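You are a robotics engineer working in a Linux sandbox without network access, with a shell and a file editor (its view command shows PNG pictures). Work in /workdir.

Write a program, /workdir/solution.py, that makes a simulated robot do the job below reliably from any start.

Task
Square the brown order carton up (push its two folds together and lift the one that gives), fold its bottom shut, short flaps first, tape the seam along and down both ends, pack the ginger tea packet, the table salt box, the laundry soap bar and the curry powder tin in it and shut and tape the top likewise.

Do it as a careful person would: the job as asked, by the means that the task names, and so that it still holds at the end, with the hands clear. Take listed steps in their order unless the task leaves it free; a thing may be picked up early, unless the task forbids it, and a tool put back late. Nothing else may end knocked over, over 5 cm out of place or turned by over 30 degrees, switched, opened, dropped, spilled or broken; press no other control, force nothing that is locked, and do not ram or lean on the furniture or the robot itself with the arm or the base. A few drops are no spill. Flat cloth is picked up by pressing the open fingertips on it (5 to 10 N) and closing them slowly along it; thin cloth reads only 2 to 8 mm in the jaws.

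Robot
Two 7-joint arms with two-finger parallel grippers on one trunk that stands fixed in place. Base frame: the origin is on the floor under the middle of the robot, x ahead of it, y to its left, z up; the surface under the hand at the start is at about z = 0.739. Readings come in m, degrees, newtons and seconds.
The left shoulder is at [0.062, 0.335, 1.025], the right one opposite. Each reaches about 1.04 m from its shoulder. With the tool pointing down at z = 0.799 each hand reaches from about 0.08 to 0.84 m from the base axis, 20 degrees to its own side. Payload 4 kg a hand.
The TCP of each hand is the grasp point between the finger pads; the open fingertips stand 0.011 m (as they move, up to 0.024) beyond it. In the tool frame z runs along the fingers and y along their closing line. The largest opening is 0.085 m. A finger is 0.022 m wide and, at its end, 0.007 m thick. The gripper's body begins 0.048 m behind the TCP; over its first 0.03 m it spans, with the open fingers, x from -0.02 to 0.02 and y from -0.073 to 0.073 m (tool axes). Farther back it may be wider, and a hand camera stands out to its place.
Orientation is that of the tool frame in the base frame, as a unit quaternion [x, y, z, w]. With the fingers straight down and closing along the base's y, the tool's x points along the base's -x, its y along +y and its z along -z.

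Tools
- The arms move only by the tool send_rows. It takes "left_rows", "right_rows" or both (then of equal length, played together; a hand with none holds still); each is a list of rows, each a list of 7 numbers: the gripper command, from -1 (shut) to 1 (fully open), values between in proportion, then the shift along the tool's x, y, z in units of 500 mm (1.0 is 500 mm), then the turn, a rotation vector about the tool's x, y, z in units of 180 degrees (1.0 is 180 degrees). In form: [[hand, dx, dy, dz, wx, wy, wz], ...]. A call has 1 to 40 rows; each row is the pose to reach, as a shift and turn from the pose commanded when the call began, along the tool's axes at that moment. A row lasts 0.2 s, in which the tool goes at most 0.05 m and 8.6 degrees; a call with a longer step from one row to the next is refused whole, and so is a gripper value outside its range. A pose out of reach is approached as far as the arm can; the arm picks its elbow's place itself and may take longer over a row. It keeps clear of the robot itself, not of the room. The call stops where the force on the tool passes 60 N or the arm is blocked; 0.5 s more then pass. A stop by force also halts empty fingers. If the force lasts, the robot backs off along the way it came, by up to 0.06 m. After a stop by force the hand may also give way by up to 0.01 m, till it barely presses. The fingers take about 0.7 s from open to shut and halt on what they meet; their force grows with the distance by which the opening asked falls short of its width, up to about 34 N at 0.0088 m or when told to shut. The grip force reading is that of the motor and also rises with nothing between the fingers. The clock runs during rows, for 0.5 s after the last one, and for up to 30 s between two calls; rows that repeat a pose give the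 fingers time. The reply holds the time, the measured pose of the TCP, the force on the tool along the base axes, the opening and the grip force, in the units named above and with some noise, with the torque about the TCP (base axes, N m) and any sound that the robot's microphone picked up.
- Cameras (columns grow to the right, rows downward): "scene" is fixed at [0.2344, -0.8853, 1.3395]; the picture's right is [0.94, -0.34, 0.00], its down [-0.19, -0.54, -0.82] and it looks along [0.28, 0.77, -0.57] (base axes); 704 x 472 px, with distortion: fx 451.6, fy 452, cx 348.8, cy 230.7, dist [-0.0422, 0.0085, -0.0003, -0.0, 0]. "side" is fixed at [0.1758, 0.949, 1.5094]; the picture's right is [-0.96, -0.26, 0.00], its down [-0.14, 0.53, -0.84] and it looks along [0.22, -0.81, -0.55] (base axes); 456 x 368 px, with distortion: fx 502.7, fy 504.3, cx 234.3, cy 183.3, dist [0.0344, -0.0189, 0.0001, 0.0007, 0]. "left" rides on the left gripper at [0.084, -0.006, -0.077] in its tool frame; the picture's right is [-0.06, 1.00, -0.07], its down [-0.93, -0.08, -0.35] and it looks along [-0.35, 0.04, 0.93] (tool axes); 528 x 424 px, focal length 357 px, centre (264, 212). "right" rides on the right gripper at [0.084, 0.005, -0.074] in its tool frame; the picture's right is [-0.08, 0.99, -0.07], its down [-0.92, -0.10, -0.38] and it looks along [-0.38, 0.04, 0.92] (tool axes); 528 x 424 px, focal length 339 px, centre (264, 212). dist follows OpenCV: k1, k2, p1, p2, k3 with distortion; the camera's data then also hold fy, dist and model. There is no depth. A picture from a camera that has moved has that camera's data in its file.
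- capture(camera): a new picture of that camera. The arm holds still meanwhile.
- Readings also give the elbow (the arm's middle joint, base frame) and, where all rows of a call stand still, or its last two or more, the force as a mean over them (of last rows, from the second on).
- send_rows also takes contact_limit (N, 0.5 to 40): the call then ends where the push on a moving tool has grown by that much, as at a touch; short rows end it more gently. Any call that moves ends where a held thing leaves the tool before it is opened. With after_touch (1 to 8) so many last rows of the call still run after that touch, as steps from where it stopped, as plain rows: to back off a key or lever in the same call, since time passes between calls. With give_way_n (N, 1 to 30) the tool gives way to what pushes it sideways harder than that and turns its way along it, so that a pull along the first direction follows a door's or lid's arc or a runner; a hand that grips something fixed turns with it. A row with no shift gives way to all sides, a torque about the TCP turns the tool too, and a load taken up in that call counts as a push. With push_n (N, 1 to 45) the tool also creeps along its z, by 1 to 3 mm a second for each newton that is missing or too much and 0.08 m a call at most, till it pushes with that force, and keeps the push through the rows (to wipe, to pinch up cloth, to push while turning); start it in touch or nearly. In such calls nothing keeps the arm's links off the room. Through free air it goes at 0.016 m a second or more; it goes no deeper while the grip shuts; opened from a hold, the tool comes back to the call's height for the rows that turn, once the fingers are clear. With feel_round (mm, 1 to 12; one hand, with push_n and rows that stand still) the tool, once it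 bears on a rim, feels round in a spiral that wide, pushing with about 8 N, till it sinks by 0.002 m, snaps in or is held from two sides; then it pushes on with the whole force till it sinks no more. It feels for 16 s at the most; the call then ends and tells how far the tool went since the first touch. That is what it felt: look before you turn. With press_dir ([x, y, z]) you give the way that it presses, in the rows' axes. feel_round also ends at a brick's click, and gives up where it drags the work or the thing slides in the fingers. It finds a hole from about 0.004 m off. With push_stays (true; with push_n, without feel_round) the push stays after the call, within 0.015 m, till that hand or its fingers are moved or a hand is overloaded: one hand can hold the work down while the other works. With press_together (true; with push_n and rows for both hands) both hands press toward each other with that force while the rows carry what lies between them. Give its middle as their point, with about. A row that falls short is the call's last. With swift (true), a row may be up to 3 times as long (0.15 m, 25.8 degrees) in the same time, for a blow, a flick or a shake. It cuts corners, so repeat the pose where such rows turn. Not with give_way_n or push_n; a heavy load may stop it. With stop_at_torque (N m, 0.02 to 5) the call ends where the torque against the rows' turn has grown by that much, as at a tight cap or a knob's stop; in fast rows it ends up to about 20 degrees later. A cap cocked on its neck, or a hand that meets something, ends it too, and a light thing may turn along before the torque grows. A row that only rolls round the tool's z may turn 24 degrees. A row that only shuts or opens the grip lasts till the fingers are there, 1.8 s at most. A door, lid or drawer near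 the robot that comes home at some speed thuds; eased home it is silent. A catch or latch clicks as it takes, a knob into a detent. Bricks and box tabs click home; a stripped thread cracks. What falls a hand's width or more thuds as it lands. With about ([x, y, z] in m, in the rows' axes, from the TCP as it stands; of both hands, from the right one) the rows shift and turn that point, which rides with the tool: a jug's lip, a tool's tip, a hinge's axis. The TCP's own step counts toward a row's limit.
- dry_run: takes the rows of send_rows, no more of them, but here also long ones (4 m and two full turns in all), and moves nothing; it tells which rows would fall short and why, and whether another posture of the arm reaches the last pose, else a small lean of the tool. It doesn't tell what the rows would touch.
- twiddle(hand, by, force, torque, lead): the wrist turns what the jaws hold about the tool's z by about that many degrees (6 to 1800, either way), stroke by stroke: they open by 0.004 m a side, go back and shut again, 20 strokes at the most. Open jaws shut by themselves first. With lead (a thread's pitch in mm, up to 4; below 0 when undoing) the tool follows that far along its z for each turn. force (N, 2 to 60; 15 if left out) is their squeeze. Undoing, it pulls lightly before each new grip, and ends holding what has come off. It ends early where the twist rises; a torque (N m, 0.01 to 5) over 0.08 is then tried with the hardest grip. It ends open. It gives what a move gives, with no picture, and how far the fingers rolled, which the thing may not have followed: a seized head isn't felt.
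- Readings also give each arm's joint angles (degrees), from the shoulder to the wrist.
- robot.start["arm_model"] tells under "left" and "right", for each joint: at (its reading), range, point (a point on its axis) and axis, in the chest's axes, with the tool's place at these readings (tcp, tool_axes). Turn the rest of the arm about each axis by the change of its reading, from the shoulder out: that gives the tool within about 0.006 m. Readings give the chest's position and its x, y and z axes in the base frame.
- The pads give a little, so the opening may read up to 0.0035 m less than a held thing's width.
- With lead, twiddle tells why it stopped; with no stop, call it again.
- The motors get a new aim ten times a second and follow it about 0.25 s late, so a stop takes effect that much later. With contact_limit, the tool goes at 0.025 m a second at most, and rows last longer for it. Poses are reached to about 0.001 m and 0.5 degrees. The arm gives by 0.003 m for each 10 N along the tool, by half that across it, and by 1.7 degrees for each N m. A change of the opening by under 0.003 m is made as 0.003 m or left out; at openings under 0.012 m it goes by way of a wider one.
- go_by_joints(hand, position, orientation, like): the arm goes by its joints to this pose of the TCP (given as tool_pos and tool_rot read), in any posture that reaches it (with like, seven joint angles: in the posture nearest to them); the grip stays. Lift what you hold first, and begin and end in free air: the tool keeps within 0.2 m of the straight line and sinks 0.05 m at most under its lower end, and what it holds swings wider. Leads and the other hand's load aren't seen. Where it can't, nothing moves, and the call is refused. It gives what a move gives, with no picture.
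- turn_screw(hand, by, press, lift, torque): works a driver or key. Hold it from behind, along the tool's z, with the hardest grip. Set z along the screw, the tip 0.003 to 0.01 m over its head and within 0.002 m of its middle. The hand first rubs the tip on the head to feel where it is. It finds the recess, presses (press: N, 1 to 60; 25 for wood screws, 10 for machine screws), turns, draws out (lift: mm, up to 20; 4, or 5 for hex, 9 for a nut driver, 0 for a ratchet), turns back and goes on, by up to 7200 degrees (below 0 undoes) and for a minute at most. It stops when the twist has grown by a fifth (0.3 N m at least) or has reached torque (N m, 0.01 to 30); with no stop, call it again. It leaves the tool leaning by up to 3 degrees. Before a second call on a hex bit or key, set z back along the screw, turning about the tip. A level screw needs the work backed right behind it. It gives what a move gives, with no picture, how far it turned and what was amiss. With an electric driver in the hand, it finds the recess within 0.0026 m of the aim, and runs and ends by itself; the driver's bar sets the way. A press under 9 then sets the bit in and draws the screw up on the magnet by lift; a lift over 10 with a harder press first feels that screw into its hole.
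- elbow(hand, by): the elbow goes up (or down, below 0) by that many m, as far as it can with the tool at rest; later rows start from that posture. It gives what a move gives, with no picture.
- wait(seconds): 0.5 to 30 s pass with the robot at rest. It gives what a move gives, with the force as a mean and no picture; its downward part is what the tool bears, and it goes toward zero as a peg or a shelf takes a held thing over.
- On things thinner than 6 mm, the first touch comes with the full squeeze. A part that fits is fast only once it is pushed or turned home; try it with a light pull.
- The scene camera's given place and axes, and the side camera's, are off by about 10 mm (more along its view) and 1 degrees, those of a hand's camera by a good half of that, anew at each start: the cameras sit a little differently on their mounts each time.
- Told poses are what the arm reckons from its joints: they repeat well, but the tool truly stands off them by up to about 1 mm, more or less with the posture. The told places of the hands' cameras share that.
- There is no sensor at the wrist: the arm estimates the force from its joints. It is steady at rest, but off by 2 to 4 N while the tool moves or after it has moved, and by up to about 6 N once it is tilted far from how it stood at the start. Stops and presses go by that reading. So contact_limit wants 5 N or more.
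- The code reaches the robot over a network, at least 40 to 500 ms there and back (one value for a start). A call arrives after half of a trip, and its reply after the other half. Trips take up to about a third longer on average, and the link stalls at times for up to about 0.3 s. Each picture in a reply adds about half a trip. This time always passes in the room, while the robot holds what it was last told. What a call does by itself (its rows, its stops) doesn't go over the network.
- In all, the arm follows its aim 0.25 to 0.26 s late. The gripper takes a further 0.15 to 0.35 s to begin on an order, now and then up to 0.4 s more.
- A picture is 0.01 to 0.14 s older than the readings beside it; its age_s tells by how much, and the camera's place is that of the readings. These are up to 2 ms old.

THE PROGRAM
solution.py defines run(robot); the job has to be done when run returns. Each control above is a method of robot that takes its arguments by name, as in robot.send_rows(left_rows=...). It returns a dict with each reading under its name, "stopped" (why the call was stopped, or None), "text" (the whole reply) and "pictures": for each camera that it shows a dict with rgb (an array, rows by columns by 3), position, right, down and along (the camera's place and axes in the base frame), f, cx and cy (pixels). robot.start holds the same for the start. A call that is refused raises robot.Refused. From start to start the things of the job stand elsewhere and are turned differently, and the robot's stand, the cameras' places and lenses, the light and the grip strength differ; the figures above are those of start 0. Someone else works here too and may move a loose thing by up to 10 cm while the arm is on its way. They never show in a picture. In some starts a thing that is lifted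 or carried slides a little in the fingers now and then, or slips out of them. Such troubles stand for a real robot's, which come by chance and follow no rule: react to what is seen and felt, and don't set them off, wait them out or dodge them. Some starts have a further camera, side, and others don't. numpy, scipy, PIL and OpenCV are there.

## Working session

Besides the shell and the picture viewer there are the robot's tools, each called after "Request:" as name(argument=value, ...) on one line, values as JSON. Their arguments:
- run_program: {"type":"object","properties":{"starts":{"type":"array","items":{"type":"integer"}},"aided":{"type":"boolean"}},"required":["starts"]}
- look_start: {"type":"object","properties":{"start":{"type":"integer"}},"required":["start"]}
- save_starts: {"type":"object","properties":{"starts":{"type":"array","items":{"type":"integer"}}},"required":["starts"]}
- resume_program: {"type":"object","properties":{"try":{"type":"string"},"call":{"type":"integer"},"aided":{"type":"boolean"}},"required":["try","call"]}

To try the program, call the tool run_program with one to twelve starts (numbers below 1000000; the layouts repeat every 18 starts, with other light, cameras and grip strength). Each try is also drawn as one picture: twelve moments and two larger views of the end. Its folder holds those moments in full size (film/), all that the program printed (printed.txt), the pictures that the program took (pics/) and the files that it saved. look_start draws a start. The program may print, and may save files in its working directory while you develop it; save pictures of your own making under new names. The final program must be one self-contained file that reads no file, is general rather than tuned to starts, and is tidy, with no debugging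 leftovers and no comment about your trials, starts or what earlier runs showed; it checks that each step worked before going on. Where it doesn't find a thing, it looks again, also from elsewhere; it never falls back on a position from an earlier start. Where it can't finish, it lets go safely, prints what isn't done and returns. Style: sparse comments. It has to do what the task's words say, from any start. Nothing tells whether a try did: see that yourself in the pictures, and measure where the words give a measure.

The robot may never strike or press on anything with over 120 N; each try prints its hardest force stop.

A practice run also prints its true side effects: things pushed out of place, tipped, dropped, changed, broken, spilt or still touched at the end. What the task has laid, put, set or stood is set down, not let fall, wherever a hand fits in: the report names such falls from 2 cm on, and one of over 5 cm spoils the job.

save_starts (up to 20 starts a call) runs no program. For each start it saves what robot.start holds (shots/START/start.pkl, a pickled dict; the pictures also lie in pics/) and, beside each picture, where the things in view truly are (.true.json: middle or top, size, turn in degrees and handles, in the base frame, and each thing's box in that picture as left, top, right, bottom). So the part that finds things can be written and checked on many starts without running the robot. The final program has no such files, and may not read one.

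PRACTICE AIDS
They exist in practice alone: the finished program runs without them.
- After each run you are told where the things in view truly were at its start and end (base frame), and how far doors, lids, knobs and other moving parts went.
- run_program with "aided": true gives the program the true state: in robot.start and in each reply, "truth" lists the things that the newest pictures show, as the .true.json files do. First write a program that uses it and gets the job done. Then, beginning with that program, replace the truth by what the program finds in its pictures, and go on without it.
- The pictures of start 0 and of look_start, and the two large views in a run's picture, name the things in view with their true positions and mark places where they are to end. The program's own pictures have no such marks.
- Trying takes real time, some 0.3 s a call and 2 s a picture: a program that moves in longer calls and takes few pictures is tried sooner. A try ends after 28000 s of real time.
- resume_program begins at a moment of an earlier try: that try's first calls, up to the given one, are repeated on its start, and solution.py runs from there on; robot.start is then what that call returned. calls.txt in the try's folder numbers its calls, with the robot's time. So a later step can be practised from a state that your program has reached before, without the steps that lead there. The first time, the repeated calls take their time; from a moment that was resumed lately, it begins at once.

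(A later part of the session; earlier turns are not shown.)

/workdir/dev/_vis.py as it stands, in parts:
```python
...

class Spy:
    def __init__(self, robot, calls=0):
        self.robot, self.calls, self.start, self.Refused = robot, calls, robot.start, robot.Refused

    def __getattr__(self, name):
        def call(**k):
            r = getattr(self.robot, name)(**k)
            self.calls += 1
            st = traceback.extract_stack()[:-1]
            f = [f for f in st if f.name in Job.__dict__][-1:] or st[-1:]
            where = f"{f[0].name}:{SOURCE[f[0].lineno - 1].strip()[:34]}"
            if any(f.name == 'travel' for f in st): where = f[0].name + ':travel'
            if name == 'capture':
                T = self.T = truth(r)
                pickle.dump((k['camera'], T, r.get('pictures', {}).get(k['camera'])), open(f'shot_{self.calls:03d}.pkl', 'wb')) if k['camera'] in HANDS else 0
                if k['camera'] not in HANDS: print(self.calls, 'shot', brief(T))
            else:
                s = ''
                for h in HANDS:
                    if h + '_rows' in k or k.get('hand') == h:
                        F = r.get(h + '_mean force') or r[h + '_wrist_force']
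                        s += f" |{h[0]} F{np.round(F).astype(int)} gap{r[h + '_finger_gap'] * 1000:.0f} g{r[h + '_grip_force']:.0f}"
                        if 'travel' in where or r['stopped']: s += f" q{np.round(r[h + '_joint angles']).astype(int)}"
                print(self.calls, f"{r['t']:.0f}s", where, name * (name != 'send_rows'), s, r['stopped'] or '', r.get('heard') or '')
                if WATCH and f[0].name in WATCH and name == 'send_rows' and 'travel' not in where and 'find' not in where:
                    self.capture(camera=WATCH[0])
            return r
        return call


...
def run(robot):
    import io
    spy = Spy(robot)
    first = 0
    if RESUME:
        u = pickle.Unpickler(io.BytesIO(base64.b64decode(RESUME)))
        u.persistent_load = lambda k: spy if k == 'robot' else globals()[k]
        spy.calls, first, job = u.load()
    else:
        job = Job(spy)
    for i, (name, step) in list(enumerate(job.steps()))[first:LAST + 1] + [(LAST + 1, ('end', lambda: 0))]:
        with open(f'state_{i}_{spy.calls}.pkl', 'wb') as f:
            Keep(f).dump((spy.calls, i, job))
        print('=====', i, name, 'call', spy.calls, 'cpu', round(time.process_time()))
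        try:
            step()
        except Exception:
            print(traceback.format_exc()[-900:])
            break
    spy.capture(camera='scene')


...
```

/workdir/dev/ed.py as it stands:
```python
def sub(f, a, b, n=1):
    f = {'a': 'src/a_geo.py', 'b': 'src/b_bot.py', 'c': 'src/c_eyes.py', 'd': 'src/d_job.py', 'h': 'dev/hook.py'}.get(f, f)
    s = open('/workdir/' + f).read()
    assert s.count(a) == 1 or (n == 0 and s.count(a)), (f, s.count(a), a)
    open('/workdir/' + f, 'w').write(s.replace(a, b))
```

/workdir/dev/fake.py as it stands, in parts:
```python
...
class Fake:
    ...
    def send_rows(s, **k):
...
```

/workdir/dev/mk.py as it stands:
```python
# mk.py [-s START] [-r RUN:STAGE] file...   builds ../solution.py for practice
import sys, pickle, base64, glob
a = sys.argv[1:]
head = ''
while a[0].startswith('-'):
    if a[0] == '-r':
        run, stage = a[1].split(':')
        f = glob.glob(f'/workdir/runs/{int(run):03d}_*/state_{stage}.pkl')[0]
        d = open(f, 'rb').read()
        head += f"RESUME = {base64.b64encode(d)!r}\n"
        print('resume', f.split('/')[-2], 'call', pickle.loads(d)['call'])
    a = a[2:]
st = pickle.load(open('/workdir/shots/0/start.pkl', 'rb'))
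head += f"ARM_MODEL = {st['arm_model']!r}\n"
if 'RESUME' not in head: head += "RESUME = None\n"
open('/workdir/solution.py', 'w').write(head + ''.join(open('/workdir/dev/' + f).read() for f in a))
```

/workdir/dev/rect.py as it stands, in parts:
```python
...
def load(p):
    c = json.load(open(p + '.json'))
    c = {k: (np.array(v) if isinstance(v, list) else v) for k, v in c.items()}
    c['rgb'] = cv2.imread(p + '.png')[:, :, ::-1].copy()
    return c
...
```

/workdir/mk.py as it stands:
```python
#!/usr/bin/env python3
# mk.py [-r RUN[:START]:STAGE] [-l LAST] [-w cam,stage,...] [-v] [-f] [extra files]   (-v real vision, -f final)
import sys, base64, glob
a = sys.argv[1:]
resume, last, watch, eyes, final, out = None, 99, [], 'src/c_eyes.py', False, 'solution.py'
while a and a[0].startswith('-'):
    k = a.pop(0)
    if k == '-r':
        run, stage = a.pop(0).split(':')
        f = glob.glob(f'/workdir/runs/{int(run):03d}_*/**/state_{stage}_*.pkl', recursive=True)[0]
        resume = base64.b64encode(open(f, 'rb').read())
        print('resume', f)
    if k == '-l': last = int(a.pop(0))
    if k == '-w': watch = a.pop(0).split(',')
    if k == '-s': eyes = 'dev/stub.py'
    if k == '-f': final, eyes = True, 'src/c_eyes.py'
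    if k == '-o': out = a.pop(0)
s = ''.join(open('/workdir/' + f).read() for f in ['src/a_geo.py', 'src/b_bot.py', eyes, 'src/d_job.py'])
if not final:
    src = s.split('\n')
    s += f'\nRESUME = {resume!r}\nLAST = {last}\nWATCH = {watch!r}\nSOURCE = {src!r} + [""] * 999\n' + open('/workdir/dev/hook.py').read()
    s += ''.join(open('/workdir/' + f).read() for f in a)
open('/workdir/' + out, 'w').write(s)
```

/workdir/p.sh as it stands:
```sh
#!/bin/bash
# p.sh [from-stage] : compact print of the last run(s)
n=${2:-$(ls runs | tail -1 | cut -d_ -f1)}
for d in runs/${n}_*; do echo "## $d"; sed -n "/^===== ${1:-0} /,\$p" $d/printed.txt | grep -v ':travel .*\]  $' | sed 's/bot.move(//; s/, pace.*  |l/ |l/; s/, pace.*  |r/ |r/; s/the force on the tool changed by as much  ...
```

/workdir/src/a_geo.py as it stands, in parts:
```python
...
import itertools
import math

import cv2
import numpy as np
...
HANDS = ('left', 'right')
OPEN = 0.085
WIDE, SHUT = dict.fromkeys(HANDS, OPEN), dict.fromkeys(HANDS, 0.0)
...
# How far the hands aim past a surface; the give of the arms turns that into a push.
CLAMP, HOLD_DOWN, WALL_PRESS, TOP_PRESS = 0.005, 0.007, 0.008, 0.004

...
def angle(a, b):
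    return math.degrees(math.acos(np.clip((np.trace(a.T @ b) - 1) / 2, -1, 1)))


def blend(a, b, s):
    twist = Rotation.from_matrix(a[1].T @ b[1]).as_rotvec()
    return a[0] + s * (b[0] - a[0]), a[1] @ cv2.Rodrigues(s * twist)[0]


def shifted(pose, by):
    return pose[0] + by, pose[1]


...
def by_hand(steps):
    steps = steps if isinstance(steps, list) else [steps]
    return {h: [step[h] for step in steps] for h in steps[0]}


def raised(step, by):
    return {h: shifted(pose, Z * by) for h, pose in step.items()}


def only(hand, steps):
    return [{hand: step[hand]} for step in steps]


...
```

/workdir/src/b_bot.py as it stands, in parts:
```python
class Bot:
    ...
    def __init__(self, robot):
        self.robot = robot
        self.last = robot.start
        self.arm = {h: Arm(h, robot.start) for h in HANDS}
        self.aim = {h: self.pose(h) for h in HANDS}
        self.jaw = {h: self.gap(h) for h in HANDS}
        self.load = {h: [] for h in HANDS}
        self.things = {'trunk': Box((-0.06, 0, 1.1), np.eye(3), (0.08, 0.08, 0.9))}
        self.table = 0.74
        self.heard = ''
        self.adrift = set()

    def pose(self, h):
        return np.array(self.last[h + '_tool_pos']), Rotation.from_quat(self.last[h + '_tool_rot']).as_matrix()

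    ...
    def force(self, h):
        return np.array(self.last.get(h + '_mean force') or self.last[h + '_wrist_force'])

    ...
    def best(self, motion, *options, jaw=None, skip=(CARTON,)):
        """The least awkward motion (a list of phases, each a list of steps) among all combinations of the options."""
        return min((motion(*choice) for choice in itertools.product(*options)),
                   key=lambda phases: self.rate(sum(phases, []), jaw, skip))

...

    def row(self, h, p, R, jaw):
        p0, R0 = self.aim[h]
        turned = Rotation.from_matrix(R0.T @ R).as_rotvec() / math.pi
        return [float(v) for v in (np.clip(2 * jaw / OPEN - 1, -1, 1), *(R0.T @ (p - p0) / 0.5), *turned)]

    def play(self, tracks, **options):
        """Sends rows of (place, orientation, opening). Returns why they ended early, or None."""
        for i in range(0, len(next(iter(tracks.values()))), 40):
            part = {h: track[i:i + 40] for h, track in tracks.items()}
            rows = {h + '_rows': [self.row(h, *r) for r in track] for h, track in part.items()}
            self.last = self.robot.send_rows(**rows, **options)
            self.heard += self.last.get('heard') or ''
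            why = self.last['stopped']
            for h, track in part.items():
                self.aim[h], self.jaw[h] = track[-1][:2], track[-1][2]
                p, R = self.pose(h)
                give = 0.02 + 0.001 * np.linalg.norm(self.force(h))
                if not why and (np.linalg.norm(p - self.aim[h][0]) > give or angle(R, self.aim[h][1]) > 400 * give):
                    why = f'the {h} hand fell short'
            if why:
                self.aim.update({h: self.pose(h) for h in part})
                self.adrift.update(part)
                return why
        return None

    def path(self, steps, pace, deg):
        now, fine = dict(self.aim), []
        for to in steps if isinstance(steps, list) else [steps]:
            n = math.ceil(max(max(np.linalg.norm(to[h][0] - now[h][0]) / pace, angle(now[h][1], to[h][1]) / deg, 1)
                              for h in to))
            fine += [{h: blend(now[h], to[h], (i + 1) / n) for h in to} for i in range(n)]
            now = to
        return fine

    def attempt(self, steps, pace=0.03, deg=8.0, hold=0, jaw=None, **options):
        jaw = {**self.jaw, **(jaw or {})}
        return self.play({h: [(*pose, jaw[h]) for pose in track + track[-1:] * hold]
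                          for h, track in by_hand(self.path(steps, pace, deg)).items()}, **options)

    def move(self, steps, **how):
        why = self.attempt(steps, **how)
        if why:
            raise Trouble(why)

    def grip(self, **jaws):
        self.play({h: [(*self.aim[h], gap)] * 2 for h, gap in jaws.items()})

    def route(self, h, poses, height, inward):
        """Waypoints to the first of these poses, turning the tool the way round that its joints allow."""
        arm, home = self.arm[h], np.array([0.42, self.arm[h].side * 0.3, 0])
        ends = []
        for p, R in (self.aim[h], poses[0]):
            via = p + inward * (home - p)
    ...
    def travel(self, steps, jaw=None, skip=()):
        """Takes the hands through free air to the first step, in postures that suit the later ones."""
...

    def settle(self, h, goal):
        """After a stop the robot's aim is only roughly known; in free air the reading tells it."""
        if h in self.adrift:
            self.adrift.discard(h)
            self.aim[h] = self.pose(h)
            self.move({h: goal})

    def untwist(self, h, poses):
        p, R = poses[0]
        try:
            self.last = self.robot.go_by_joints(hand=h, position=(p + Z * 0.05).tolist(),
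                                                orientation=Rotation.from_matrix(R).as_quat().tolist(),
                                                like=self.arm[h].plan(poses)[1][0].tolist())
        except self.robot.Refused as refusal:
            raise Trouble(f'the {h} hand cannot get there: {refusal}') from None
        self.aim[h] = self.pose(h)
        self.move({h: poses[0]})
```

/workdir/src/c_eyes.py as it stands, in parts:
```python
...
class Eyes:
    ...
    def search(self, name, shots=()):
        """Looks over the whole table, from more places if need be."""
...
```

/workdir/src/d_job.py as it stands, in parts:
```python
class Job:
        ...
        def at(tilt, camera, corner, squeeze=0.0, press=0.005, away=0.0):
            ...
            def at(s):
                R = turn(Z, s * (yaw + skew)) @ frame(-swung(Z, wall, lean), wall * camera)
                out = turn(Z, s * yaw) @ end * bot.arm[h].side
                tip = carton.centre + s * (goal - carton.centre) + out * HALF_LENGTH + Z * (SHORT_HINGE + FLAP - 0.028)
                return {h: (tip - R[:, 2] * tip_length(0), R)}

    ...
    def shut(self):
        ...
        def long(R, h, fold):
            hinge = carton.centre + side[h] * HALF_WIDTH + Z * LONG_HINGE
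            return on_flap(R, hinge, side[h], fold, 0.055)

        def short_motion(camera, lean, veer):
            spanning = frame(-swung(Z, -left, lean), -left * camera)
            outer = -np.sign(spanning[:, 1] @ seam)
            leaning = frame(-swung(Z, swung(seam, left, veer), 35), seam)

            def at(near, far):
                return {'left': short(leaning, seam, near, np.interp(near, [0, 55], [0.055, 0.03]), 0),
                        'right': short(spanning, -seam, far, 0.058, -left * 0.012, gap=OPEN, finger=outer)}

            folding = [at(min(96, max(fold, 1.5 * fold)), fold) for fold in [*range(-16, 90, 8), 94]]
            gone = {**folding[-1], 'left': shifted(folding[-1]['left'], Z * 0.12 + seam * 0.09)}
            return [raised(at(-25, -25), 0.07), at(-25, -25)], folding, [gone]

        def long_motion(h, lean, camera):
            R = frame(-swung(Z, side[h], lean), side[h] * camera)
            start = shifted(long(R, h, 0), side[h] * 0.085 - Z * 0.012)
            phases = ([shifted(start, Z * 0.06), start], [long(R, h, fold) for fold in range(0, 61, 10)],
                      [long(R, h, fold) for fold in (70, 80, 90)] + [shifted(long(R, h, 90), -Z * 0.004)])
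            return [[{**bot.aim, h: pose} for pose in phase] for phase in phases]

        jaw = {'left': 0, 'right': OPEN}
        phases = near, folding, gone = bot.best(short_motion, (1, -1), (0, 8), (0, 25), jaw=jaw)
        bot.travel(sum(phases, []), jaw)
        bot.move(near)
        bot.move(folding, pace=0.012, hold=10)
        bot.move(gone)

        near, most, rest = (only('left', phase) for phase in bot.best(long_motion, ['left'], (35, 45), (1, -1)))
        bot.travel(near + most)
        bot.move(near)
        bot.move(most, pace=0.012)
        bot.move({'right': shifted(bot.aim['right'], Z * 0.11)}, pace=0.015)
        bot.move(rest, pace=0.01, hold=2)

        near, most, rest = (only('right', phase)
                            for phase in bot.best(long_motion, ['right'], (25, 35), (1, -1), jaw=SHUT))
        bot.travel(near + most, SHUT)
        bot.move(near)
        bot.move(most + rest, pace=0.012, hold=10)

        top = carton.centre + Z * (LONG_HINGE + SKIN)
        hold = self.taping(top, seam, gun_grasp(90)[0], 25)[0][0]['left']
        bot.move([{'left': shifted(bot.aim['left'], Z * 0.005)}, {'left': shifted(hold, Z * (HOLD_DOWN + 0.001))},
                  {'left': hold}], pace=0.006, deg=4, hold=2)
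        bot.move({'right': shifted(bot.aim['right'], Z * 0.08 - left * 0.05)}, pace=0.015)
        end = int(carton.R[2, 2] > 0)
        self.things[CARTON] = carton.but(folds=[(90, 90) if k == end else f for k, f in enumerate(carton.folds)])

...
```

Request:
resume_program(try="032_start17", call=75, aided=true)

```text
start 17: the program ran to its end; ended at 242 s after 28 calls; force stops 0; side effects: order carton back bottom is still touched; order carton front bottom is still touched; picture: runs/033_start17/film.png
truly, at the start (base frame, m): brown order carton middle [0.515, 0.007, 0.746], turned -71.0 degrees; ginger tea packet middle [0.343, 0.229, 0.762], turned 49.0 degrees; brown order carton inside top [0.473, -0.008, 0.822], turned -71.0 degrees; table salt box middle [0.285, 0.405, 0.764], turned -116.0 degrees; laundry soap bar middle [0.591, 0.37, 0.761], turned 117.0 degrees; curry powder tin middle [0.476, 0.312, 0.765], turned -131.0 degrees; brown order carton back bottom flap middle [0.48, -0.164, 0.755], turned to 0.0 degrees (shut 90.0, open 0.0); brown order carton front bottom flap middle [0.431, -0.023, 0.746], turned to 0.0 degrees (shut 90.0, open 0.0); brown order carton left bottom flap middle [0.425, 0.007, 0.752], turned to 0.0 degrees (shut 90.0, open 0.0); brown order carton back wall middle [0.564, -0.135, 0.755], turned to 178.0 degrees (shut 90.0, open 0.0); brown order carton right bottom flap middle [0.494, -0.191, 0.748], turned to -0.0 degrees (shut 90.0, open 0.0); brown order carton left wall middle [0.505, 0.035, 0.752], turned to 2.0 degrees (shut 90.0, open 0.0); brown order carton right wall middle [0.574, -0.164, 0.748], turned to 2.0 degrees (shut 90.0, open 0.0); brown order carton back top flap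 middle [0.648, -0.106, 0.755], turned to 0.0 degrees (shut 90.0, open 0.0); brown order carton left top flap middle [0.585, 0.063, 0.752], turned to 0.0 degrees (shut 90.0, open 0.0); brown order carton front top flap middle [0.599, 0.036, 0.746], turned to 0.0 degrees (shut 90.0, open 0.0)
truly, at the end (base frame, m): brown order carton middle [0.49, -0.228, 0.871], turned 13.0 degrees; ginger tea packet middle [0.343, 0.229, 0.762], turned 49.0 degrees; brown order carton inside top [0.472, -0.153, 0.915], turned 13.0 degrees; table salt box middle [0.285, 0.405, 0.764], turned -116.0 degrees; laundry soap bar middle [0.591, 0.37, 0.761], turned 117.0 degrees; curry powder tin middle [0.476, 0.312, 0.765], turned -131.0 degrees; brown order carton back bottom flap middle [0.457, -0.084, 0.959], turned to 10.4 degrees (shut 90.0, open 0.0); brown order carton front bottom flap middle [0.488, -0.221, 0.96], turned to 9.5 degrees (shut 90.0, open 0.0); brown order carton back wall middle [0.455, -0.078, 0.87], turned to 90.1 degrees (shut 90.0, open 0.0); brown order carton right bottom flap middle [0.541, -0.137, 0.927], turned to 75.1 degrees (shut 90.0, open 0.0); brown order carton left bottom flap middle [0.404, -0.168, 0.928], turned to 74.8 degrees (shut 90.0, open 0.0); brown order carton left wall middle [0.368, -0.177, 0.871], turned to 89.9 degrees (shut 90.0, open 0.0); brown order carton right wall middle [0.577, -0.129, 0.871], turned to 89.9 degrees (shut 90.0, open 0.0); brown order carton back top flap middle [0.456, -0.081, 0.782], turned to 4.0 degrees (shut 90.0, open 0.0); brown order carton front top flap middle [0.49, -0.228, 0.783], turned to 0.3 degrees (shut 90.0, open 0.0); brown order carton left top flap middle [0.368, -0.177, 0.786], turned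 to 0.0 degrees (shut 90.0, open 0.0)
truly, parts that move: brown order carton back bottom flap turns from 90 (shut) to 0 (open) degrees: 0 at the start, -1.7 to 49 on the way, 10.4 at the end; brown order carton front bottom flap turns from 90 (shut) to 0 (open) degrees: 0 at the start, -1.5 to 9.5 on the way, 9.5 at the end; brown order carton left bottom flap turns from 90 (shut) to 0 (open) degrees: 0 at the start, -0.7 to 84.7 on the way, 74.8 at the end; brown order carton back wall turns from 90 (shut) to 0 (open) degrees: 178 at the start, 45 to 178 on the way, 90.1 at the end; brown order carton right bottom flap turns from 90 (shut) to 0 (open) degrees: -0 at the start, -1.1 to 89.8 on the way, 75.1 at the end; brown order carton left wall turns from 90 (shut) to 0 (open) degrees: 2 at the start, 2 to 135 on the way, 89.9 at the end; brown order carton right wall turns from 90 (shut) to 0 (open) degrees: 2 at the start, 2 to 135 on the way, 89.9 at the end; brown order carton back top flap turns from 90 (shut) to 0 (open) degrees: 0 at the start, -1.4 to 4 on the way, 4 at the end
 short_motion [(5, (1, 8, 25)), (5, (-1, 8, 25)), (8, (1, 0, 25))]
80 198s shut:travel   |l F[1 1 0] gap0 g33 q[ 52  33 -48  83  60  82  46]  
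81 205s shut:travel   |r F[-1  0  0] gap85 g0 q[ 11  35 -22  60   4  85 -98]  
82 207s shut:bot.move(near)   |l F[1 0 2] gap0 g33 |r F[-2  0  0] gap85 g0  
83 shot rw:89 [0.491, -0.18, 0.87] y21.0 t90
84 213s shut:bot.move(folding, pace=0.012, hold   |l F[ 1 -2  4] gap0 g33 |r F[4 0 8] gap86 g2  
85 shot lbf:83 rbf:86 rw:87 [0.485, -0.184, 0.87] y19.0 t90
86 215s shut:bot.move(gone)   |l F[ 1 -1  0] gap0 g33 |r F[2 0 6] gap86 g0  
87 shot rbf:88 lbf:83 rw:87 [0.483, -0.184, 0.87] y19.0 t90
   best shut long_motion [(119, ('left', 45, 1)), (312, ('left', 35, 1)), (610, ('left', 45, -1))]
88 224s shut:travel   |l F[1 0 0] gap0 g33 q[-10   2 -13 125 -58  49 -75]  
89 225s shut:travel   |l F[1 0 1] gap0 g33 q[ -6   2 -17 124 -60  43 -80]  
90 226s shut:bot.move(near)   |l F[3 1 0] gap0 g33  
91 shot rbf:89 lbf:84 rw:87 [0.483, -0.184, 0.87] y19.0 t90
92 230s shut:bot.move(most, pace=0.012)   |l F[-1  5  8] gap0 g31  
93 shot bbf:49 rbf:90 lbf:85 rw:87 ftf:3 [0.484, -0.187, 0.87] y19.0 t90
94 232s shut:bot.move({'right': shifted(bot.aim   |r F[ 0  0 -1] gap85 g0  
95 shot bbf:19 rbf:88 lbf:75 rw:87 [0.495, -0.219, 0.87] y19.0 t90
96 235s shut:bot.move(rest, pace=0.01, hold=2)   |l F[2 1 0] gap0 g33  
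97 shot bbf:19 rbf:88 lbf:74 rw:87 [0.501, -0.238, 0.87] y19.0 t90
   best shut long_motion [(0, ('right', 25, 1)), (0, ('right', 25, -1)), (0, ('right', 35, 1))]
98 237s shut:travel   |r F[-3  0 -2] gap0 g32 q[-20  32 -21  71 -12  88 -67]  
99 238s shut:bot.move(near)   |r F[ 0  0 -3] gap0 g32  
100 shot bbf:18 rbf:88 lbf:74 rw:87 [0.502, -0.238, 0.87] y19.0 t90
101 242s shut:bot.move(most + rest, pace=0.012,    |r F[ 1 -6 -1] gap0 g33 q[-10  27 -20  85  -6  73 -73] stopped in row 12 (right hand): the arm was blocked; the commanded pose is now the measured one 
102 shot bbf:10 fbf:10 rbf:75 lbf:75 rw:90 btf:4 [0.49, -0.228, 0.871] y13.0 t90
Traceback (most recent call last):
  File "solution.py", line 1197, in run
    step()
    ~~~~^^
  File "solution.py", line 969, in shut
    bot.move(most + rest, pace=0.012, hold=10)
    ~~~~~~~~^^^^^^^^^^^^^^^^^^^^^^^^^^^^^^^^^^
  File "solution.py", line 352, in move
    raise Trouble(why)
<run_path>.Trouble: stopped in row 12 (right hand): the arm was blocked; the commanded pose is now the measured one

103 shot bbf:10 fbf:10 rbf:75 lbf:75 rw:90 btf:4 [0.49, -0.228, 0.871] y13.0 t90
```

```bash
cd /workdir && ./p.sh 5
```

```text
## runs/033_start17
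===== 5 fold the bottom shut call 75 cpu 0
   !! way cost left 3049
   find brown orde err [ 0.9  3.  -0.1] dy-0.3 corner 90.7 folds [-2. -2.  0.  0.] | rw:89 [0.491, -0.18, 0.87] y21.0 t90 moved [4. 5.] 1 ['s0.86', 'f0.67']
   best shut short_motion [(5, (1, 8, 25)), (5, (-1, 8, 25)), (8, (1, 0, 25))]
82 207s shut:near)   |l F[1 0 2] gap0 g33 |r F[-2  0  0] gap85 g0  
83 shot rw:89 [0.491, -0.18, 0.87] y21.0 t90
84 213s shut:folding |l F[ 1 -2  4] gap0 g33 |r F[4 0 8] gap86 g2  
85 shot lbf:83 rbf:86 rw:87 [0.485, -0.184, 0.87] y19.0 t90
86 215s shut:gone)   |l F[ 1 -1  0] gap0 g33 |r F[2 0 6] gap86 g0  
87 shot rbf:88 lbf:83 rw:87 [0.483, -0.184, 0.87] y19.0 t90
   best shut long_motion [(119, ('left', 45, 1)), (312, ('left', 35, 1)), (610, ('left', 45, -1))]
90 226s shut:near)   |l F[3 1 0] gap0 g33  
91 shot rbf:89 lbf:84 rw:87 [0.483, -0.184, 0.87] y19.0 t90
92 230s shut:most |l F[-1  5  8] gap0 g31  
93 shot bbf:49 rbf:90 lbf:85 rw:87 ftf:3 [0.484, -0.187, 0.87] y19.0 t90
94 232s shut:{'right': shifted(bot.aim   |r F[ 0  0 -1] gap85 g0  
95 shot bbf:19 rbf:88 lbf:75 rw:87 [0.495, -0.219, 0.87] y19.0 t90
96 235s shut:rest |l F[2 1 0] gap0 g33  
97 shot bbf:19 rbf:88 lbf:74 rw:87 [0.501, -0.238, 0.87] y19.0 t90
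   best shut long_motion [(0, ('right', 25, 1)), (0, ('right', 25, -1)), (0, ('right', 35, 1))]
99 238s shut:near)   |r F[ 0  0 -3] gap0 g32  
100 shot bbf:18 rbf:88 lbf:74 rw:87 [0.502, -0.238, 0.87] y19.0 t90
101 242s shut:most + rest |r F[ 1 -6 -1] gap0 g33 q[-10  27 -20  85  -6  73 -73] stopped in row 12 (right hand): the arm was blocked; the commanded pose is now the measured one 
102 shot bbf:10 fbf:10 rbf:75 lbf:75 rw:90 btf:4 [0.49, -0.228, 0.871] y13.0 t90
Traceback (most recent call last):
  File "solution.py", line 1197, in run
    step()
    ~~~~^^
  File "solution.py", line 969, in shut
    most + rest, pace=0.012, hold=10)
    ~~~~~~~~^^^^^^^^^^^^^^^^^^^^^^^^^^^^^^^^^^
  File "solution.py", line 352, in move
    raise Trouble(why)
<run_path>.Trouble: stopped in row 12 (right hand): the arm was blocked; the commanded pose is now the measured one

103 shot bbf:10 fbf:10 rbf:75 lbf:75 rw:90 btf:4 [0.49, -0.228, 0.871] y13.0 t90
```

```bash
cd /workdir && python3 - <<'E'
exec(open('dev/ed.py').read())
sub('h',"""                        if 'travel' in where or""","""                        if BOT and h + '_rows' in k and 'travel' not in where:
                            p0, R0 = BOT[0].aim[h]
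                            d = (np.array(r[h + '_tool_pos']) - p0 - R0 @ np.array(k[h + '_rows'][-1][1:4]) * 0.5) * 1000
                            if np.abs(d).max() > 1.4: s += f' d{np.round(d).astype(int)}'
                        if 'travel' in where or""")
sub('h',"class Spy:","BOT = []\n\n\nclass Spy:")
sub('h',"    for i, (name, step) in list(","    BOT.append(job.bot)\n    for i, (name, step) in list(")
sub('b',"    def grip(self","""    def insist(self, step, **how):
        \"\"\"Moves on past the step by as much as the arms give under their load.\"\"\"
        self.move({h: shifted(pose, self.aim[h][0] - self.pose(h)[0]) for h, pose in step.items()}, **how)

    def grip(self""")
sub('d',"0.058, -left * 0.012, gap","0.058, -left * 0.02, gap")
sub('d',"""            gone = {**folding[-1], 'left': shifted(folding[-1]['left'], Z * 0.12 + seam * 0.09)}
            return [raised(at(-25, -25), 0.07), at(-25, -25)], folding, [gone]""","""            gone = {**folding[-1], 'left': shifted(folding[-1]['left'], Z * 0.12 + seam * 0.09)}
            return [raised(at(-25, -25), 0.07), at(-25, -25)], folding, [gone]""")
sub('d',"""        bot.move(folding, pace=0.012, hold=10)
        bot.move(gone)

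        near, most, rest = (only('left', phase) for phase in bot.best(long_motion, ['left'], (35, 45), (1, -1)))
        bot.travel(near + most)
        bot.move(near)
        bot.move(most, pace=0.012)
        bot.move({'right': shifted(bot.aim['right'], Z * 0.11)}, pace=0.015)
        bot.move(rest, pace=0.01, hold=2)

        near, most, rest = (only('right', phase)
                            for phase in bot.best(long_motion, ['right'], (25, 35), (1, -1), jaw=SHUT))
        bot.travel(near + most, SHUT)
        bot.move(near)
        bot.move(most + rest, pace=0.012, hold=10)
""","""        bot.move(folding, pace=0.012, hold=2)
        bot.insist(folding[-1], hold=8)
        bot.move(only('left', gone))
        bot.insist({'right': folding[-1]['right']})

        for h in HANDS:
            near, folding = (only(h, phase) for phase in bot.best(long_motion, [h], (25, 35, 45), (1, -1), jaw={h: 0}))
            bot.travel(near + folding, SHUT)
            bot.move(near)
            bot.move(folding, pace=0.012, hold=8)
            if h == 'left':
                bot.move({'right': shifted(bot.aim['right'], Z * 0.11)}, pace=0.015)
""")
sub('d',"""            phases = ([shifted(start, Z * 0.06), start], [long(R, h, fold) for fold in range(0, 61, 10)],
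                      [long(R, h, fold) for fold in (70, 80, 90)] + [shifted(long(R, h, 90), -Z * 0.004)])""","""            phases = ([shifted(start, Z * 0.06), start],
                      [long(R, h, fold) for fold in range(0, 91, 10)] + [shifted(long(R, h, 90), -Z * HOLD_DOWN)])""")
sub('a',"0.005, 0.007, 0.008, 0.004","0.005, 0.012, 0.008, 0.004")
E
./mk.py -r 32:5 -l 6 -w scene,shut,tape
```

```text
resume /workdir/runs/032_start17/state_5_75.pkl
```

Request:
resume_program(try="032_start17", call=75, aided=true)

```text
start 17: the program ran to its end; ended at 238 s after 25 calls; force stops 0; side effects: order carton back bottom is still touched; picture: runs/034_start17/film.png
truly, at the start (base frame, m): brown order carton middle [0.515, 0.007, 0.746], turned -71.0 degrees; ginger tea packet middle [0.343, 0.229, 0.762], turned 49.0 degrees; brown order carton inside top [0.473, -0.008, 0.822], turned -71.0 degrees; table salt box middle [0.285, 0.405, 0.764], turned -116.0 degrees; laundry soap bar middle [0.591, 0.37, 0.761], turned 117.0 degrees; curry powder tin middle [0.476, 0.312, 0.765], turned -131.0 degrees; brown order carton back bottom flap middle [0.48, -0.164, 0.755], turned to 0.0 degrees (shut 90.0, open 0.0); brown order carton front bottom flap middle [0.431, -0.023, 0.746], turned to 0.0 degrees (shut 90.0, open 0.0); brown order carton left bottom flap middle [0.425, 0.007, 0.752], turned to 0.0 degrees (shut 90.0, open 0.0); brown order carton back wall middle [0.564, -0.135, 0.755], turned to 178.0 degrees (shut 90.0, open 0.0); brown order carton right bottom flap middle [0.494, -0.191, 0.748], turned to -0.0 degrees (shut 90.0, open 0.0); brown order carton left wall middle [0.505, 0.035, 0.752], turned to 2.0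 degrees (shut 90.0, open 0.0); brown order carton right wall middle [0.574, -0.164, 0.748], turned to 2.0 degrees (shut 90.0, open 0.0); brown order carton back top flap middle [0.648, -0.106, 0.755], turned to 0.0 degrees (shut 90.0, open 0.0); brown order carton left top flap middle [0.585, 0.063, 0.752], turned to 0.0 degrees (shut 90.0, open 0.0); brown order carton front top flap middle [0.599, 0.036, 0.746], turned to 0.0 degrees (shut 90.0, open 0.0)
truly, at the end (base frame, m): brown order carton middle [0.482, -0.191, 0.87], turned 18.0 degrees; ginger tea packet middle [0.343, 0.229, 0.762], turned 49.0 degrees; brown order carton inside top [0.458, -0.118, 0.915], turned 18.0 degrees; table salt box middle [0.285, 0.405, 0.764], turned -116.0 degrees; laundry soap bar middle [0.591, 0.37, 0.761], turned 117.0 degrees; curry powder tin middle [0.476, 0.312, 0.765], turned -131.0 degrees; brown order carton back bottom flap middle [0.452, -0.08, 0.922], turned to 88.0 degrees (shut 90.0, open 0.0); brown order carton front bottom flap middle [0.482, -0.192, 0.959], turned to -1.4 degrees (shut 90.0, open 0.0); brown order carton right bottom flap middle [0.526, -0.094, 0.917], turned to 89.6 degrees (shut 90.0, open 0.0); brown order carton back wall middle [0.44, -0.043, 0.87], turned to 92.5 degrees (shut 90.0, open 0.0); brown order carton left bottom flap middle [0.396, -0.14, 0.918], turned to 89.5 degrees (shut 90.0, open 0.0); brown order carton right wall middle [0.563, -0.084, 0.87], turned to 87.5 degrees (shut 90.0, open 0.0); brown order carton left wall middle [0.36, -0.15, 0.87], turned to 87.5 degrees (shut 90.0, open 0.0); brown order carton back top flap middle [0.44, -0.044, 0.782], turned to 0.5 degrees (shut 90.0, open 0.0); brown order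 carton front top flap middle [0.481, -0.189, 0.782], turned to 4.0 degrees (shut 90.0, open 0.0); brown order carton right top flap middle [0.563, -0.084, 0.785], turned to -0.0 degrees (shut 90.0, open 0.0)
truly, parts that move: brown order carton back bottom flap turns from 90 (shut) to 0 (open) degrees: 0 at the start, -1.5 to 90.3 on the way, 88 at the end; brown order carton front bottom flap turns from 90 (shut) to 0 (open) degrees: 0 at the start, -1.4 to 0 on the way, -1.4 at the end; brown order carton left bottom flap turns from 90 (shut) to 0 (open) degrees: 0 at the start, 0 to 90 on the way, 89.5 at the end; brown order carton back wall turns from 90 (shut) to 0 (open) degrees: 178 at the start, 90.8 to 178 on the way, 92.5 at the end; brown order carton right bottom flap turns from 90 (shut) to 0 (open) degrees: -0 at the start, -0 to 97 on the way, 89.6 at the end; brown order carton left wall turns from 90 (shut) to 0 (open) degrees: 2 at the start, 2 to 89.2 on the way, 87.5 at the end; brown order carton right wall turns from 90 (shut) to 0 (open) degrees: 2 at the start, 2 to 89.2 on the way, 87.5 at the end; brown order carton back top flap turns from 90 (shut) to 0 (open) degrees: 0 at the start, 0 to 1.4 on the way, 0.5 at the end
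wn orde err [ 1.2  3.  -0.1] dy-0.3 corner 90.8 folds [-2. -2.  0.  0.] | rw:89 [0.491, -0.18, 0.87] y21.0 t90 moved [4. 5.] 1 ['s0.87', 'f0.68']
   best shut short_motion [(0, (1, 0, 25)), (0, (1, 8, 25)), (0, (-1, 0, 25))]
80 198s shut:travel   |l F[1 1 0] gap0 g33 q[ 52  33 -48  82  60  82  46]  
81 206s shut:travel   |r F[1 0 1] gap85 g0 q[  16   35  -21   59   12   88 -102]  
82 207s shut:bot.move(near)   |l F[1 0 1] gap0 g33 |r F[0 1 0] gap85 g0  
83 shot rw:89 [0.491, -0.18, 0.87] y21.0 t90
84 212s shut:bot.move(folding, pace=0.012, hold   |l F[ 0 -1  3] gap0 g33 d[1 1 4] |r F[ 2 -2  6] gap87 g3 d[2 1 5]  
85 shot lbf:84 rbf:86 rw:87 [0.481, -0.184, 0.87] y19.0 t90
86 214s shut:bot.insist(folding[-1], hold=8)   |l F[2 0 5] gap0 g33 d[1 1 4] |r F[2 0 3] gap86 g0 d[0 1 3]  
87 shot lbf:90 rbf:97 rw:87 [0.481, -0.184, 0.87] y19.0 t90
88 216s shut:bot.move(only('left', gone))   |l F[ 2 -1  0] gap0 g33  
89 shot rbf:97 lbf:89 rw:87 [0.48, -0.184, 0.87] y19.0 t90
90 218s shut:bot.insist({'right': folding[-1]['   |r F[-2 -1  3] gap86 g0 d[-1  0  3]  
91 shot rbf:93 lbf:87 rw:87 [0.48, -0.184, 0.87] y19.0 t90
   best shut long_motion [(119, ('left', 45, 1)), (606, ('left', 35, 1)), (2182, ('left', 45, -1))]
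92 227s shut:travel   |l F[0 0 0] gap0 g33 q[-10   2 -13 124 -58  50 -76]  
93 228s shut:travel   |l F[2 0 0] gap0 g33 q[ -5   2 -17 124 -59  43 -81]  
94 229s shut:bot.move(near)   |l F[1 1 2] gap0 g33  
95 shot rbf:93 lbf:87 rw:87 [0.48, -0.184, 0.87] y19.0 t90
96 235s shut:bot.move(folding, pace=0.012, hold   |l F[-1  4 16] gap0 g31 d[ 0 -1  9]  
97 shot bbf:90 rbf:97 lbf:90 rw:88 ftf:4 [0.482, -0.19, 0.87] y18.0 t90
98 237s shut:bot.move({'right': shifted(bot.aim   |r F[-1 -1 -2] gap85 g0 d[ -1   1 -74] q[  12   27  -21   90   10   65 -105] stopped in row 3 (right hand): the held thing left the tool; the commanded pose is now the measured one 
99 shot bbf:88 rbf:90 lbf:90 rw:88 ftf:4 [0.482, -0.191, 0.87] y18.0 t90
Traceback (most recent call last):
  File "solution.py", line 1206, in run
    step()
    ~~~~^^
  File "solution.py", line 970, in shut
    bot.move({'right': shifted(bot.aim['right'], Z * 0.11)}, pace=0.015)
    ~~~~~~~~^^^^^^^^^^^^^^^^^^^^^^^^^^^^^^^^^^^^^^^^^^^^^^^^^^^^^^^^^^^^
  File "solution.py", line 352, in move
    raise Trouble(why)
<run_path>.Trouble: stopped in row 3 (right hand): the held thing left the tool; the commanded pose is now the measured one

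100 shot bbf:88 rbf:90 lbf:90 rw:88 ftf:4 [0.482, -0.191, 0.87] y18.0 t90
```

```bash
cd /workdir && ./p.sh 5 | head -48
```

```text
## runs/034_start17
===== 5 fold the bottom shut call 75 cpu 0
   !! way cost left 3049
   find brown orde err [ 1.2  3.  -0.1] dy-0.3 corner 90.8 folds [-2. -2.  0.  0.] | rw:89 [0.491, -0.18, 0.87] y21.0 t90 moved [4. 5.] 1 ['s0.87', 'f0.68']
   best shut short_motion [(0, (1, 0, 25)), (0, (1, 8, 25)), (0, (-1, 0, 25))]
82 207s shut:near)   |l F[1 0 1] gap0 g33 |r F[0 1 0] gap85 g0  
83 shot rw:89 [0.491, -0.18, 0.87] y21.0 t90
84 212s shut:folding |l F[ 0 -1  3] gap0 g33 d[1 1 4] |r F[ 2 -2  6] gap87 g3 d[2 1 5]  
85 shot lbf:84 rbf:86 rw:87 [0.481, -0.184, 0.87] y19.0 t90
86 214s shut:bot.insist(folding[-1], hold=8)   |l F[2 0 5] gap0 g33 d[1 1 4] |r F[2 0 3] gap86 g0 d[0 1 3]  
87 shot lbf:90 rbf:97 rw:87 [0.481, -0.184, 0.87] y19.0 t90
88 216s shut:only('left', gone))   |l F[ 2 -1  0] gap0 g33  
89 shot rbf:97 lbf:89 rw:87 [0.48, -0.184, 0.87] y19.0 t90
90 218s shut:bot.insist({'right': folding[-1]['   |r F[-2 -1  3] gap86 g0 d[-1  0  3]  
91 shot rbf:93 lbf:87 rw:87 [0.48, -0.184, 0.87] y19.0 t90
   best shut long_motion [(119, ('left', 45, 1)), (606, ('left', 35, 1)), (2182, ('left', 45, -1))]
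94 229s shut:near)   |l F[1 1 2] gap0 g33  
95 shot rbf:93 lbf:87 rw:87 [0.48, -0.184, 0.87] y19.0 t90
96 235s shut:folding |l F[-1  4 16] gap0 g31 d[ 0 -1  9]  
97 shot bbf:90 rbf:97 lbf:90 rw:88 ftf:4 [0.482, -0.19, 0.87] y18.0 t90
98 237s shut:{'right': shifted(bot.aim   |r F[-1 -1 -2] gap85 g0 d[ -1   1 -74] q[  12   27  -21   90   10   65 -105] stopped in row 3 (right hand): the held thing left the tool; the commanded pose is now the measured one 
99 shot bbf:88 rbf:90 lbf:90 rw:88 ftf:4 [0.482, -0.191, 0.87] y18.0 t90
Traceback (most recent call last):
  File "solution.py", line 1206, in run
    step()
    ~~~~^^
  File "solution.py", line 970, in shut
    {'right': shifted(bot.aim['right'], Z * 0.11)}, pace=0.015)
    ~~~~~~~~^^^^^^^^^^^^^^^^^^^^^^^^^^^^^^^^^^^^^^^^^^^^^^^^^^^^^^^^^^^^
  File "solution.py", line 352, in move
    raise Trouble(why)
<run_path>.Trouble: stopped in row 3 (right hand): the held thing left the tool; the commanded pose is now the measured one

100 shot bbf:88 rbf:90 lbf:90 rw:88 ftf:4 [0.482, -0.191, 0.87] y18.0 t90
```

```bash
cd /workdir && python3 - <<'E'
exec(open('dev/ed.py').read())
s=open('src/b_bot.py').read()
a=s.index("    def play("); b=s.index("    def path(")
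s=s[:a]+'''    def send(self, fine, **options):
        """Plays one row for each step. Returns why the rows ended early, or None."""
        rows = {h + '_rows': [self.row(h, *pose) for pose in poses] for h, poses in by_hand(fine).items()}
        self.last = self.robot.send_rows(**rows, **options)
        self.heard += self.last.get('heard') or ''
        why = self.last['stopped']
        self.aim.update({h: self.pose(h) for h in HANDS} if why else fine[-1])
        for h in fine[-1]:
            if not near(self.pose(h), self.aim[h], 0.02 + 0.001 * np.linalg.norm(self.force(h))):
                why = f'the {h} hand fell short'
                self.aim.update({h: self.pose(h) for h in fine[-1]})
        return why

'''+s[b:]
a=s.index("    def attempt("); b=s.index("    def move(")
s=s[:a]+'''    def attempt(self, steps, pace=0.03, deg=8.0, hold=0, jaw=None, **options):
        """Returns why the hands did not get through the steps, or None."""
        fine, before = self.path(steps, pace, deg), dict(self.aim)
        fine += fine[-1:] * hold
        self.jaw.update({h: jaw[h] for h in fine[0] if h in (jaw or {})})
        while fine:
            why = self.send(fine[:40], **options)
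            parted = re.search(r'row (\\d+) \\((\\w+) hand\\): the held thing left', why or '')
            if parted and not self.load[parted[2]]:
                # Empty fingers that come off the card count as having lost it.
                fine = self.path([{**before, **step} for step in fine[int(parted[1]) - 1:]], pace, deg)
            elif why:
                return why
            else:
                fine = fine[40:]
        return None

'''+s[b:]
a=s.index("    def settle("); b=s.index("    def untwist(")
s=s[:a]+'''    def settle(self, h, goal):
        """After a stop, or with a load, the hand stands a little off its aim."""
        if not near(self.pose(h), goal, 0.0015):
            self.aim[h] = self.pose(h)
            self.move({h: goal})

'''+s[b:]
open('src/b_bot.py','w').write(s)
sub('b',"def row(self, h, p, R, jaw):","def row(self, h, p, R):")
sub('b',"2 * jaw / OPEN","2 * self.jaw[h] / OPEN")
sub('b',"self.play({h: [(*self.aim[h], gap)] * 2 for h, gap in jaws.items()})","self.attempt({h: self.aim[h] for h in jaws}, hold=1, jaw=jaws)")
sub('b',"        self.adrift = set()\n","")
sub('b',"not near(","not within(",0)
sub('a',"import math\n","import math\nimport re\n")
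sub('a',"def blend(","""def within(a, b, slack):
    return np.linalg.norm(a[0] - b[0]) < slack and angle(a[1], b[1]) < 400 * slack


def blend(""")
E
./mk.py -r 32:5 -l 6 -w scene,shut,tape
```

```text
resume /workdir/runs/032_start17/state_5_75.pkl
```

Request:
resume_program(try="032_start17", call=75, aided=true)

```text
start 17: the program ran to its end; ended at 323 s after 72 calls; force stops 0; side effects: none; picture: runs/035_start17/film.png
truly, at the start (base frame, m): brown order carton middle [0.515, 0.007, 0.746], turned -71.0 degrees; ginger tea packet middle [0.343, 0.229, 0.762], turned 49.0 degrees; brown order carton inside top [0.473, -0.008, 0.822], turned -71.0 degrees; table salt box middle [0.285, 0.405, 0.764], turned -116.0 degrees; laundry soap bar middle [0.591, 0.37, 0.761], turned 117.0 degrees; curry powder tin middle [0.476, 0.312, 0.765], turned -131.0 degrees; brown order carton back bottom flap middle [0.48, -0.164, 0.755], turned to 0.0 degrees (shut 90.0, open 0.0); brown order carton front bottom flap middle [0.431, -0.023, 0.746], turned to 0.0 degrees (shut 90.0, open 0.0); brown order carton left bottom flap middle [0.425, 0.007, 0.752], turned to 0.0 degrees (shut 90.0, open 0.0); brown order carton back wall middle [0.564, -0.135, 0.755], turned to 178.0 degrees (shut 90.0, open 0.0); brown order carton right bottom flap middle [0.494, -0.191, 0.748], turned to -0.0 degrees (shut 90.0, open 0.0); brown order carton left wall middle [0.505, 0.035, 0.752], turned to 2.0 degrees (shut 90.0, open 0.0); brown order carton right wall middle [0.574, -0.164, 0.748], turned to 2.0 degrees (shut 90.0, open 0.0); brown order carton back top flap middle [0.648, -0.106, 0.755], turned to 0.0 degrees (shut 90.0, open 0.0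); brown order carton left top flap middle [0.585, 0.063, 0.752], turned to 0.0 degrees (shut 90.0, open 0.0); brown order carton front top flap middle [0.599, 0.036, 0.746], turned to 0.0 degrees (shut 90.0, open 0.0)
truly, at the end (base frame, m): brown order carton middle [0.484, -0.188, 0.87], turned 19.0 degrees; ginger tea packet middle [0.343, 0.229, 0.762], turned 49.0 degrees; brown order carton inside top [0.459, -0.115, 0.915], turned 19.0 degrees; table salt box middle [0.285, 0.405, 0.764], turned -116.0 degrees; laundry soap bar middle [0.591, 0.37, 0.761], turned 117.0 degrees; curry powder tin middle [0.476, 0.312, 0.765], turned -131.0 degrees; red tape gun middle [0.645, -0.383, 0.773], turned -14.0 degrees; brown order carton back bottom flap middle [0.452, -0.077, 0.921], turned to 90.3 degrees (shut 90.0, open 0.0); brown order carton back wall middle [0.44, -0.041, 0.87], turned to 92.0 degrees (shut 90.0, open 0.0); brown order carton left bottom flap middle [0.397, -0.137, 0.917], turned to 90.0 degrees (shut 90.0, open 0.0); brown order carton right bottom flap middle [0.527, -0.091, 0.917], turned to 90.0 degrees (shut 90.0, open 0.0); brown order carton front bottom flap middle [0.472, -0.152, 0.921], turned to 90.3 degrees (shut 90.0, open 0.0); brown order carton left wall middle [0.361, -0.148, 0.87], turned to 88.0 degrees (shut 90.0, open 0.0); brown order carton right wall middle [0.563, -0.08, 0.87], turned to 88.0 degrees (shut 90.0, open 0.0); brown order carton back top flap middle [0.44, -0.041, 0.782], turned to 1.4 degrees (shut 90.0, open 0.0); brown order carton front top flap middle [0.484, -0.187, 0.782], turned to 1.5 degrees (shut 90.0, open 0.0)
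truly, parts that move: brown order carton back bottom flap turns from 90 (shut) to 0 (open) degrees: 0 at the start, -1.4 to 90.3 on the way, 90.3 at the end; brown order carton front bottom flap turns from 90 (shut) to 0 (open) degrees: 0 at the start, -1.3 to 90.4 on the way, 90.3 at the end; brown order carton left bottom flap turns from 90 (shut) to 0 (open) degrees: 0 at the start, 0 to 90 on the way, 90 at the end; brown order carton back wall turns from 90 (shut) to 0 (open) degrees: 178 at the start, 90.8 to 178 on the way, 92 at the end; brown order carton right bottom flap turns from 90 (shut) to 0 (open) degrees: -0 at the start, -0 to 96 on the way, 90 at the end; brown order carton left wall turns from 90 (shut) to 0 (open) degrees: 2 at the start, 2 to 89.2 on the way, 88 at the end; brown order carton right wall turns from 90 (shut) to 0 (open) degrees: 2 at the start, 2 to 89.2 on the way, 88 at the end; brown order carton back top flap turns from 90 (shut) to 0 (open) degrees: 0 at the start, 0 to 2.1 on the way, 1.4 at the end
0
121 276s tape:travel   |r F[-4 -1 -4] gap22 g41 q[-15  72 -53  46 -48  93 -73]  
122 278s tape:bot.move(near, pace=0.02, hold=2)   |l F[ 1  0 16] gap0 g30 d[ 2 -2 12] |r F[-3  0 -3] gap22 g41  
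123 shot lbf:90 bbf:90 fbf:87 rbf:90 rw:88 [0.485, -0.189, 0.87] y19.0 t90
124 281s tape:bot.move(stick, pace=0.005, hold=3   |l F[ 1  0 16] gap0 g31 d[ 2 -2 12] |r F[-1 -1 -4] gap22 g40  
125 shot lbf:90 bbf:90 fbf:87 rbf:90 rw:88 [0.485, -0.189, 0.87] y19.0 t90
126 286s tape:bot.move(start, pace=0.008, deg=3,   |l F[ 2  0 16] gap0 g31 d[ 2 -2 12] |r F[-1  0  8] gap22 g41 d[0 0 6]  rip, rip
127 shot lbf:90 bbf:90 fbf:90 rbf:90 rw:88 [0.485, -0.189, 0.87] y19.0 t90
128 289s tape:bot.move(swap, pace=0.015, hold=2)   |l F[-2  1 17] gap0 g31 d[ 1 -1 12] |r F[-3 -2  8] gap22 g41 d[0 0 6]  
129 shot bbf:90 lbf:90 fbf:90 rbf:90 rw:88 [0.485, -0.189, 0.87] y19.0 t90
130 298s tape:bot.move(along, pace=0.008, deg=3,   |l F[-1  0 17] gap0 g30 d[ 1 -1 12] |r F[-4 -2  2] gap22 g41  rip, rip, rip, rip, rip, rip
131 shot bbf:90 lbf:90 fbf:90 rbf:90 rw:88 [0.485, -0.19, 0.87] y19.0 t90
132 302s tape:bot.move(along, pace=0.008, deg=3,   |l F[-1  0 17] gap0 g31 d[ 1 -1 12] |r F[-5 -2 12] gap32 g41 d[-2  0  6]  rip, rip
133 shot bbf:90 lbf:90 fbf:90 rbf:90 rw:88 [0.485, -0.19, 0.87] y19.0 t90
134 305s tape:bot.move(cut, pace=0.008, deg=3, h   |l F[-1  1 17] gap0 g30 d[ 1 -1 12] |r F[-7 -4 28] gap37 g41 d[-2  1 11]  rip
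135 shot bbf:90 lbf:90 fbf:90 rbf:90 rw:88 [0.485, -0.189, 0.87] y19.0 t90
136 308s tape:bot.move(leave, pace=0.015)   |l F[-1  0 18] gap0 g31 d[ 1 -1 12] |r F[-4 -2 -4] gap22 g42  rip, rip
137 shot bbf:90 lbf:90 fbf:90 rbf:90 rw:88 [0.485, -0.19, 0.87] y19.0 t90
138 310s tape:bot.move({'left': shifted(bot.aim[   |l F[ 2  0 -1] gap0 g33 d[0 2 1]  
139 shot bbf:90 lbf:90 rbf:90 fbf:90 rw:88 [0.484, -0.188, 0.87] y19.0 t90
   !! way cost right 4525
140 315s tape:travel   |r F[ 0  1 -3] gap22 g42 q[-27  58 -44  70  34  76 -30]  snap
141 318s tape:bot.move(take, pace=0.008, hold=2)   |r F[ 1  0 -2] gap22 g40 d[0 0 2]  
142 shot bbf:90 lbf:90 rbf:90 fbf:90 rw:88 [0.484, -0.188, 0.87] y19.0 t90
143 321s tape:bot.grip(right=0.05)   |r F[ 1  0 -2] gap50 g0  
144 shot bbf:90 lbf:90 rbf:90 fbf:90 rw:88 [0.484, -0.188, 0.87] y19.0 t90
145 323s tape:bot.move(raised(take, 0.1))   |r F[ 2  0 -2] gap50 g0  
146 shot bbf:90 lbf:90 rbf:90 fbf:90 rw:88 [0.484, -0.188, 0.87] y19.0 t90
===== 7 end call 146 cpu 2
147 shot bbf:90 lbf:90 rbf:90 fbf:90 rw:88 [0.484, -0.188, 0.87] y19.0 t90
```

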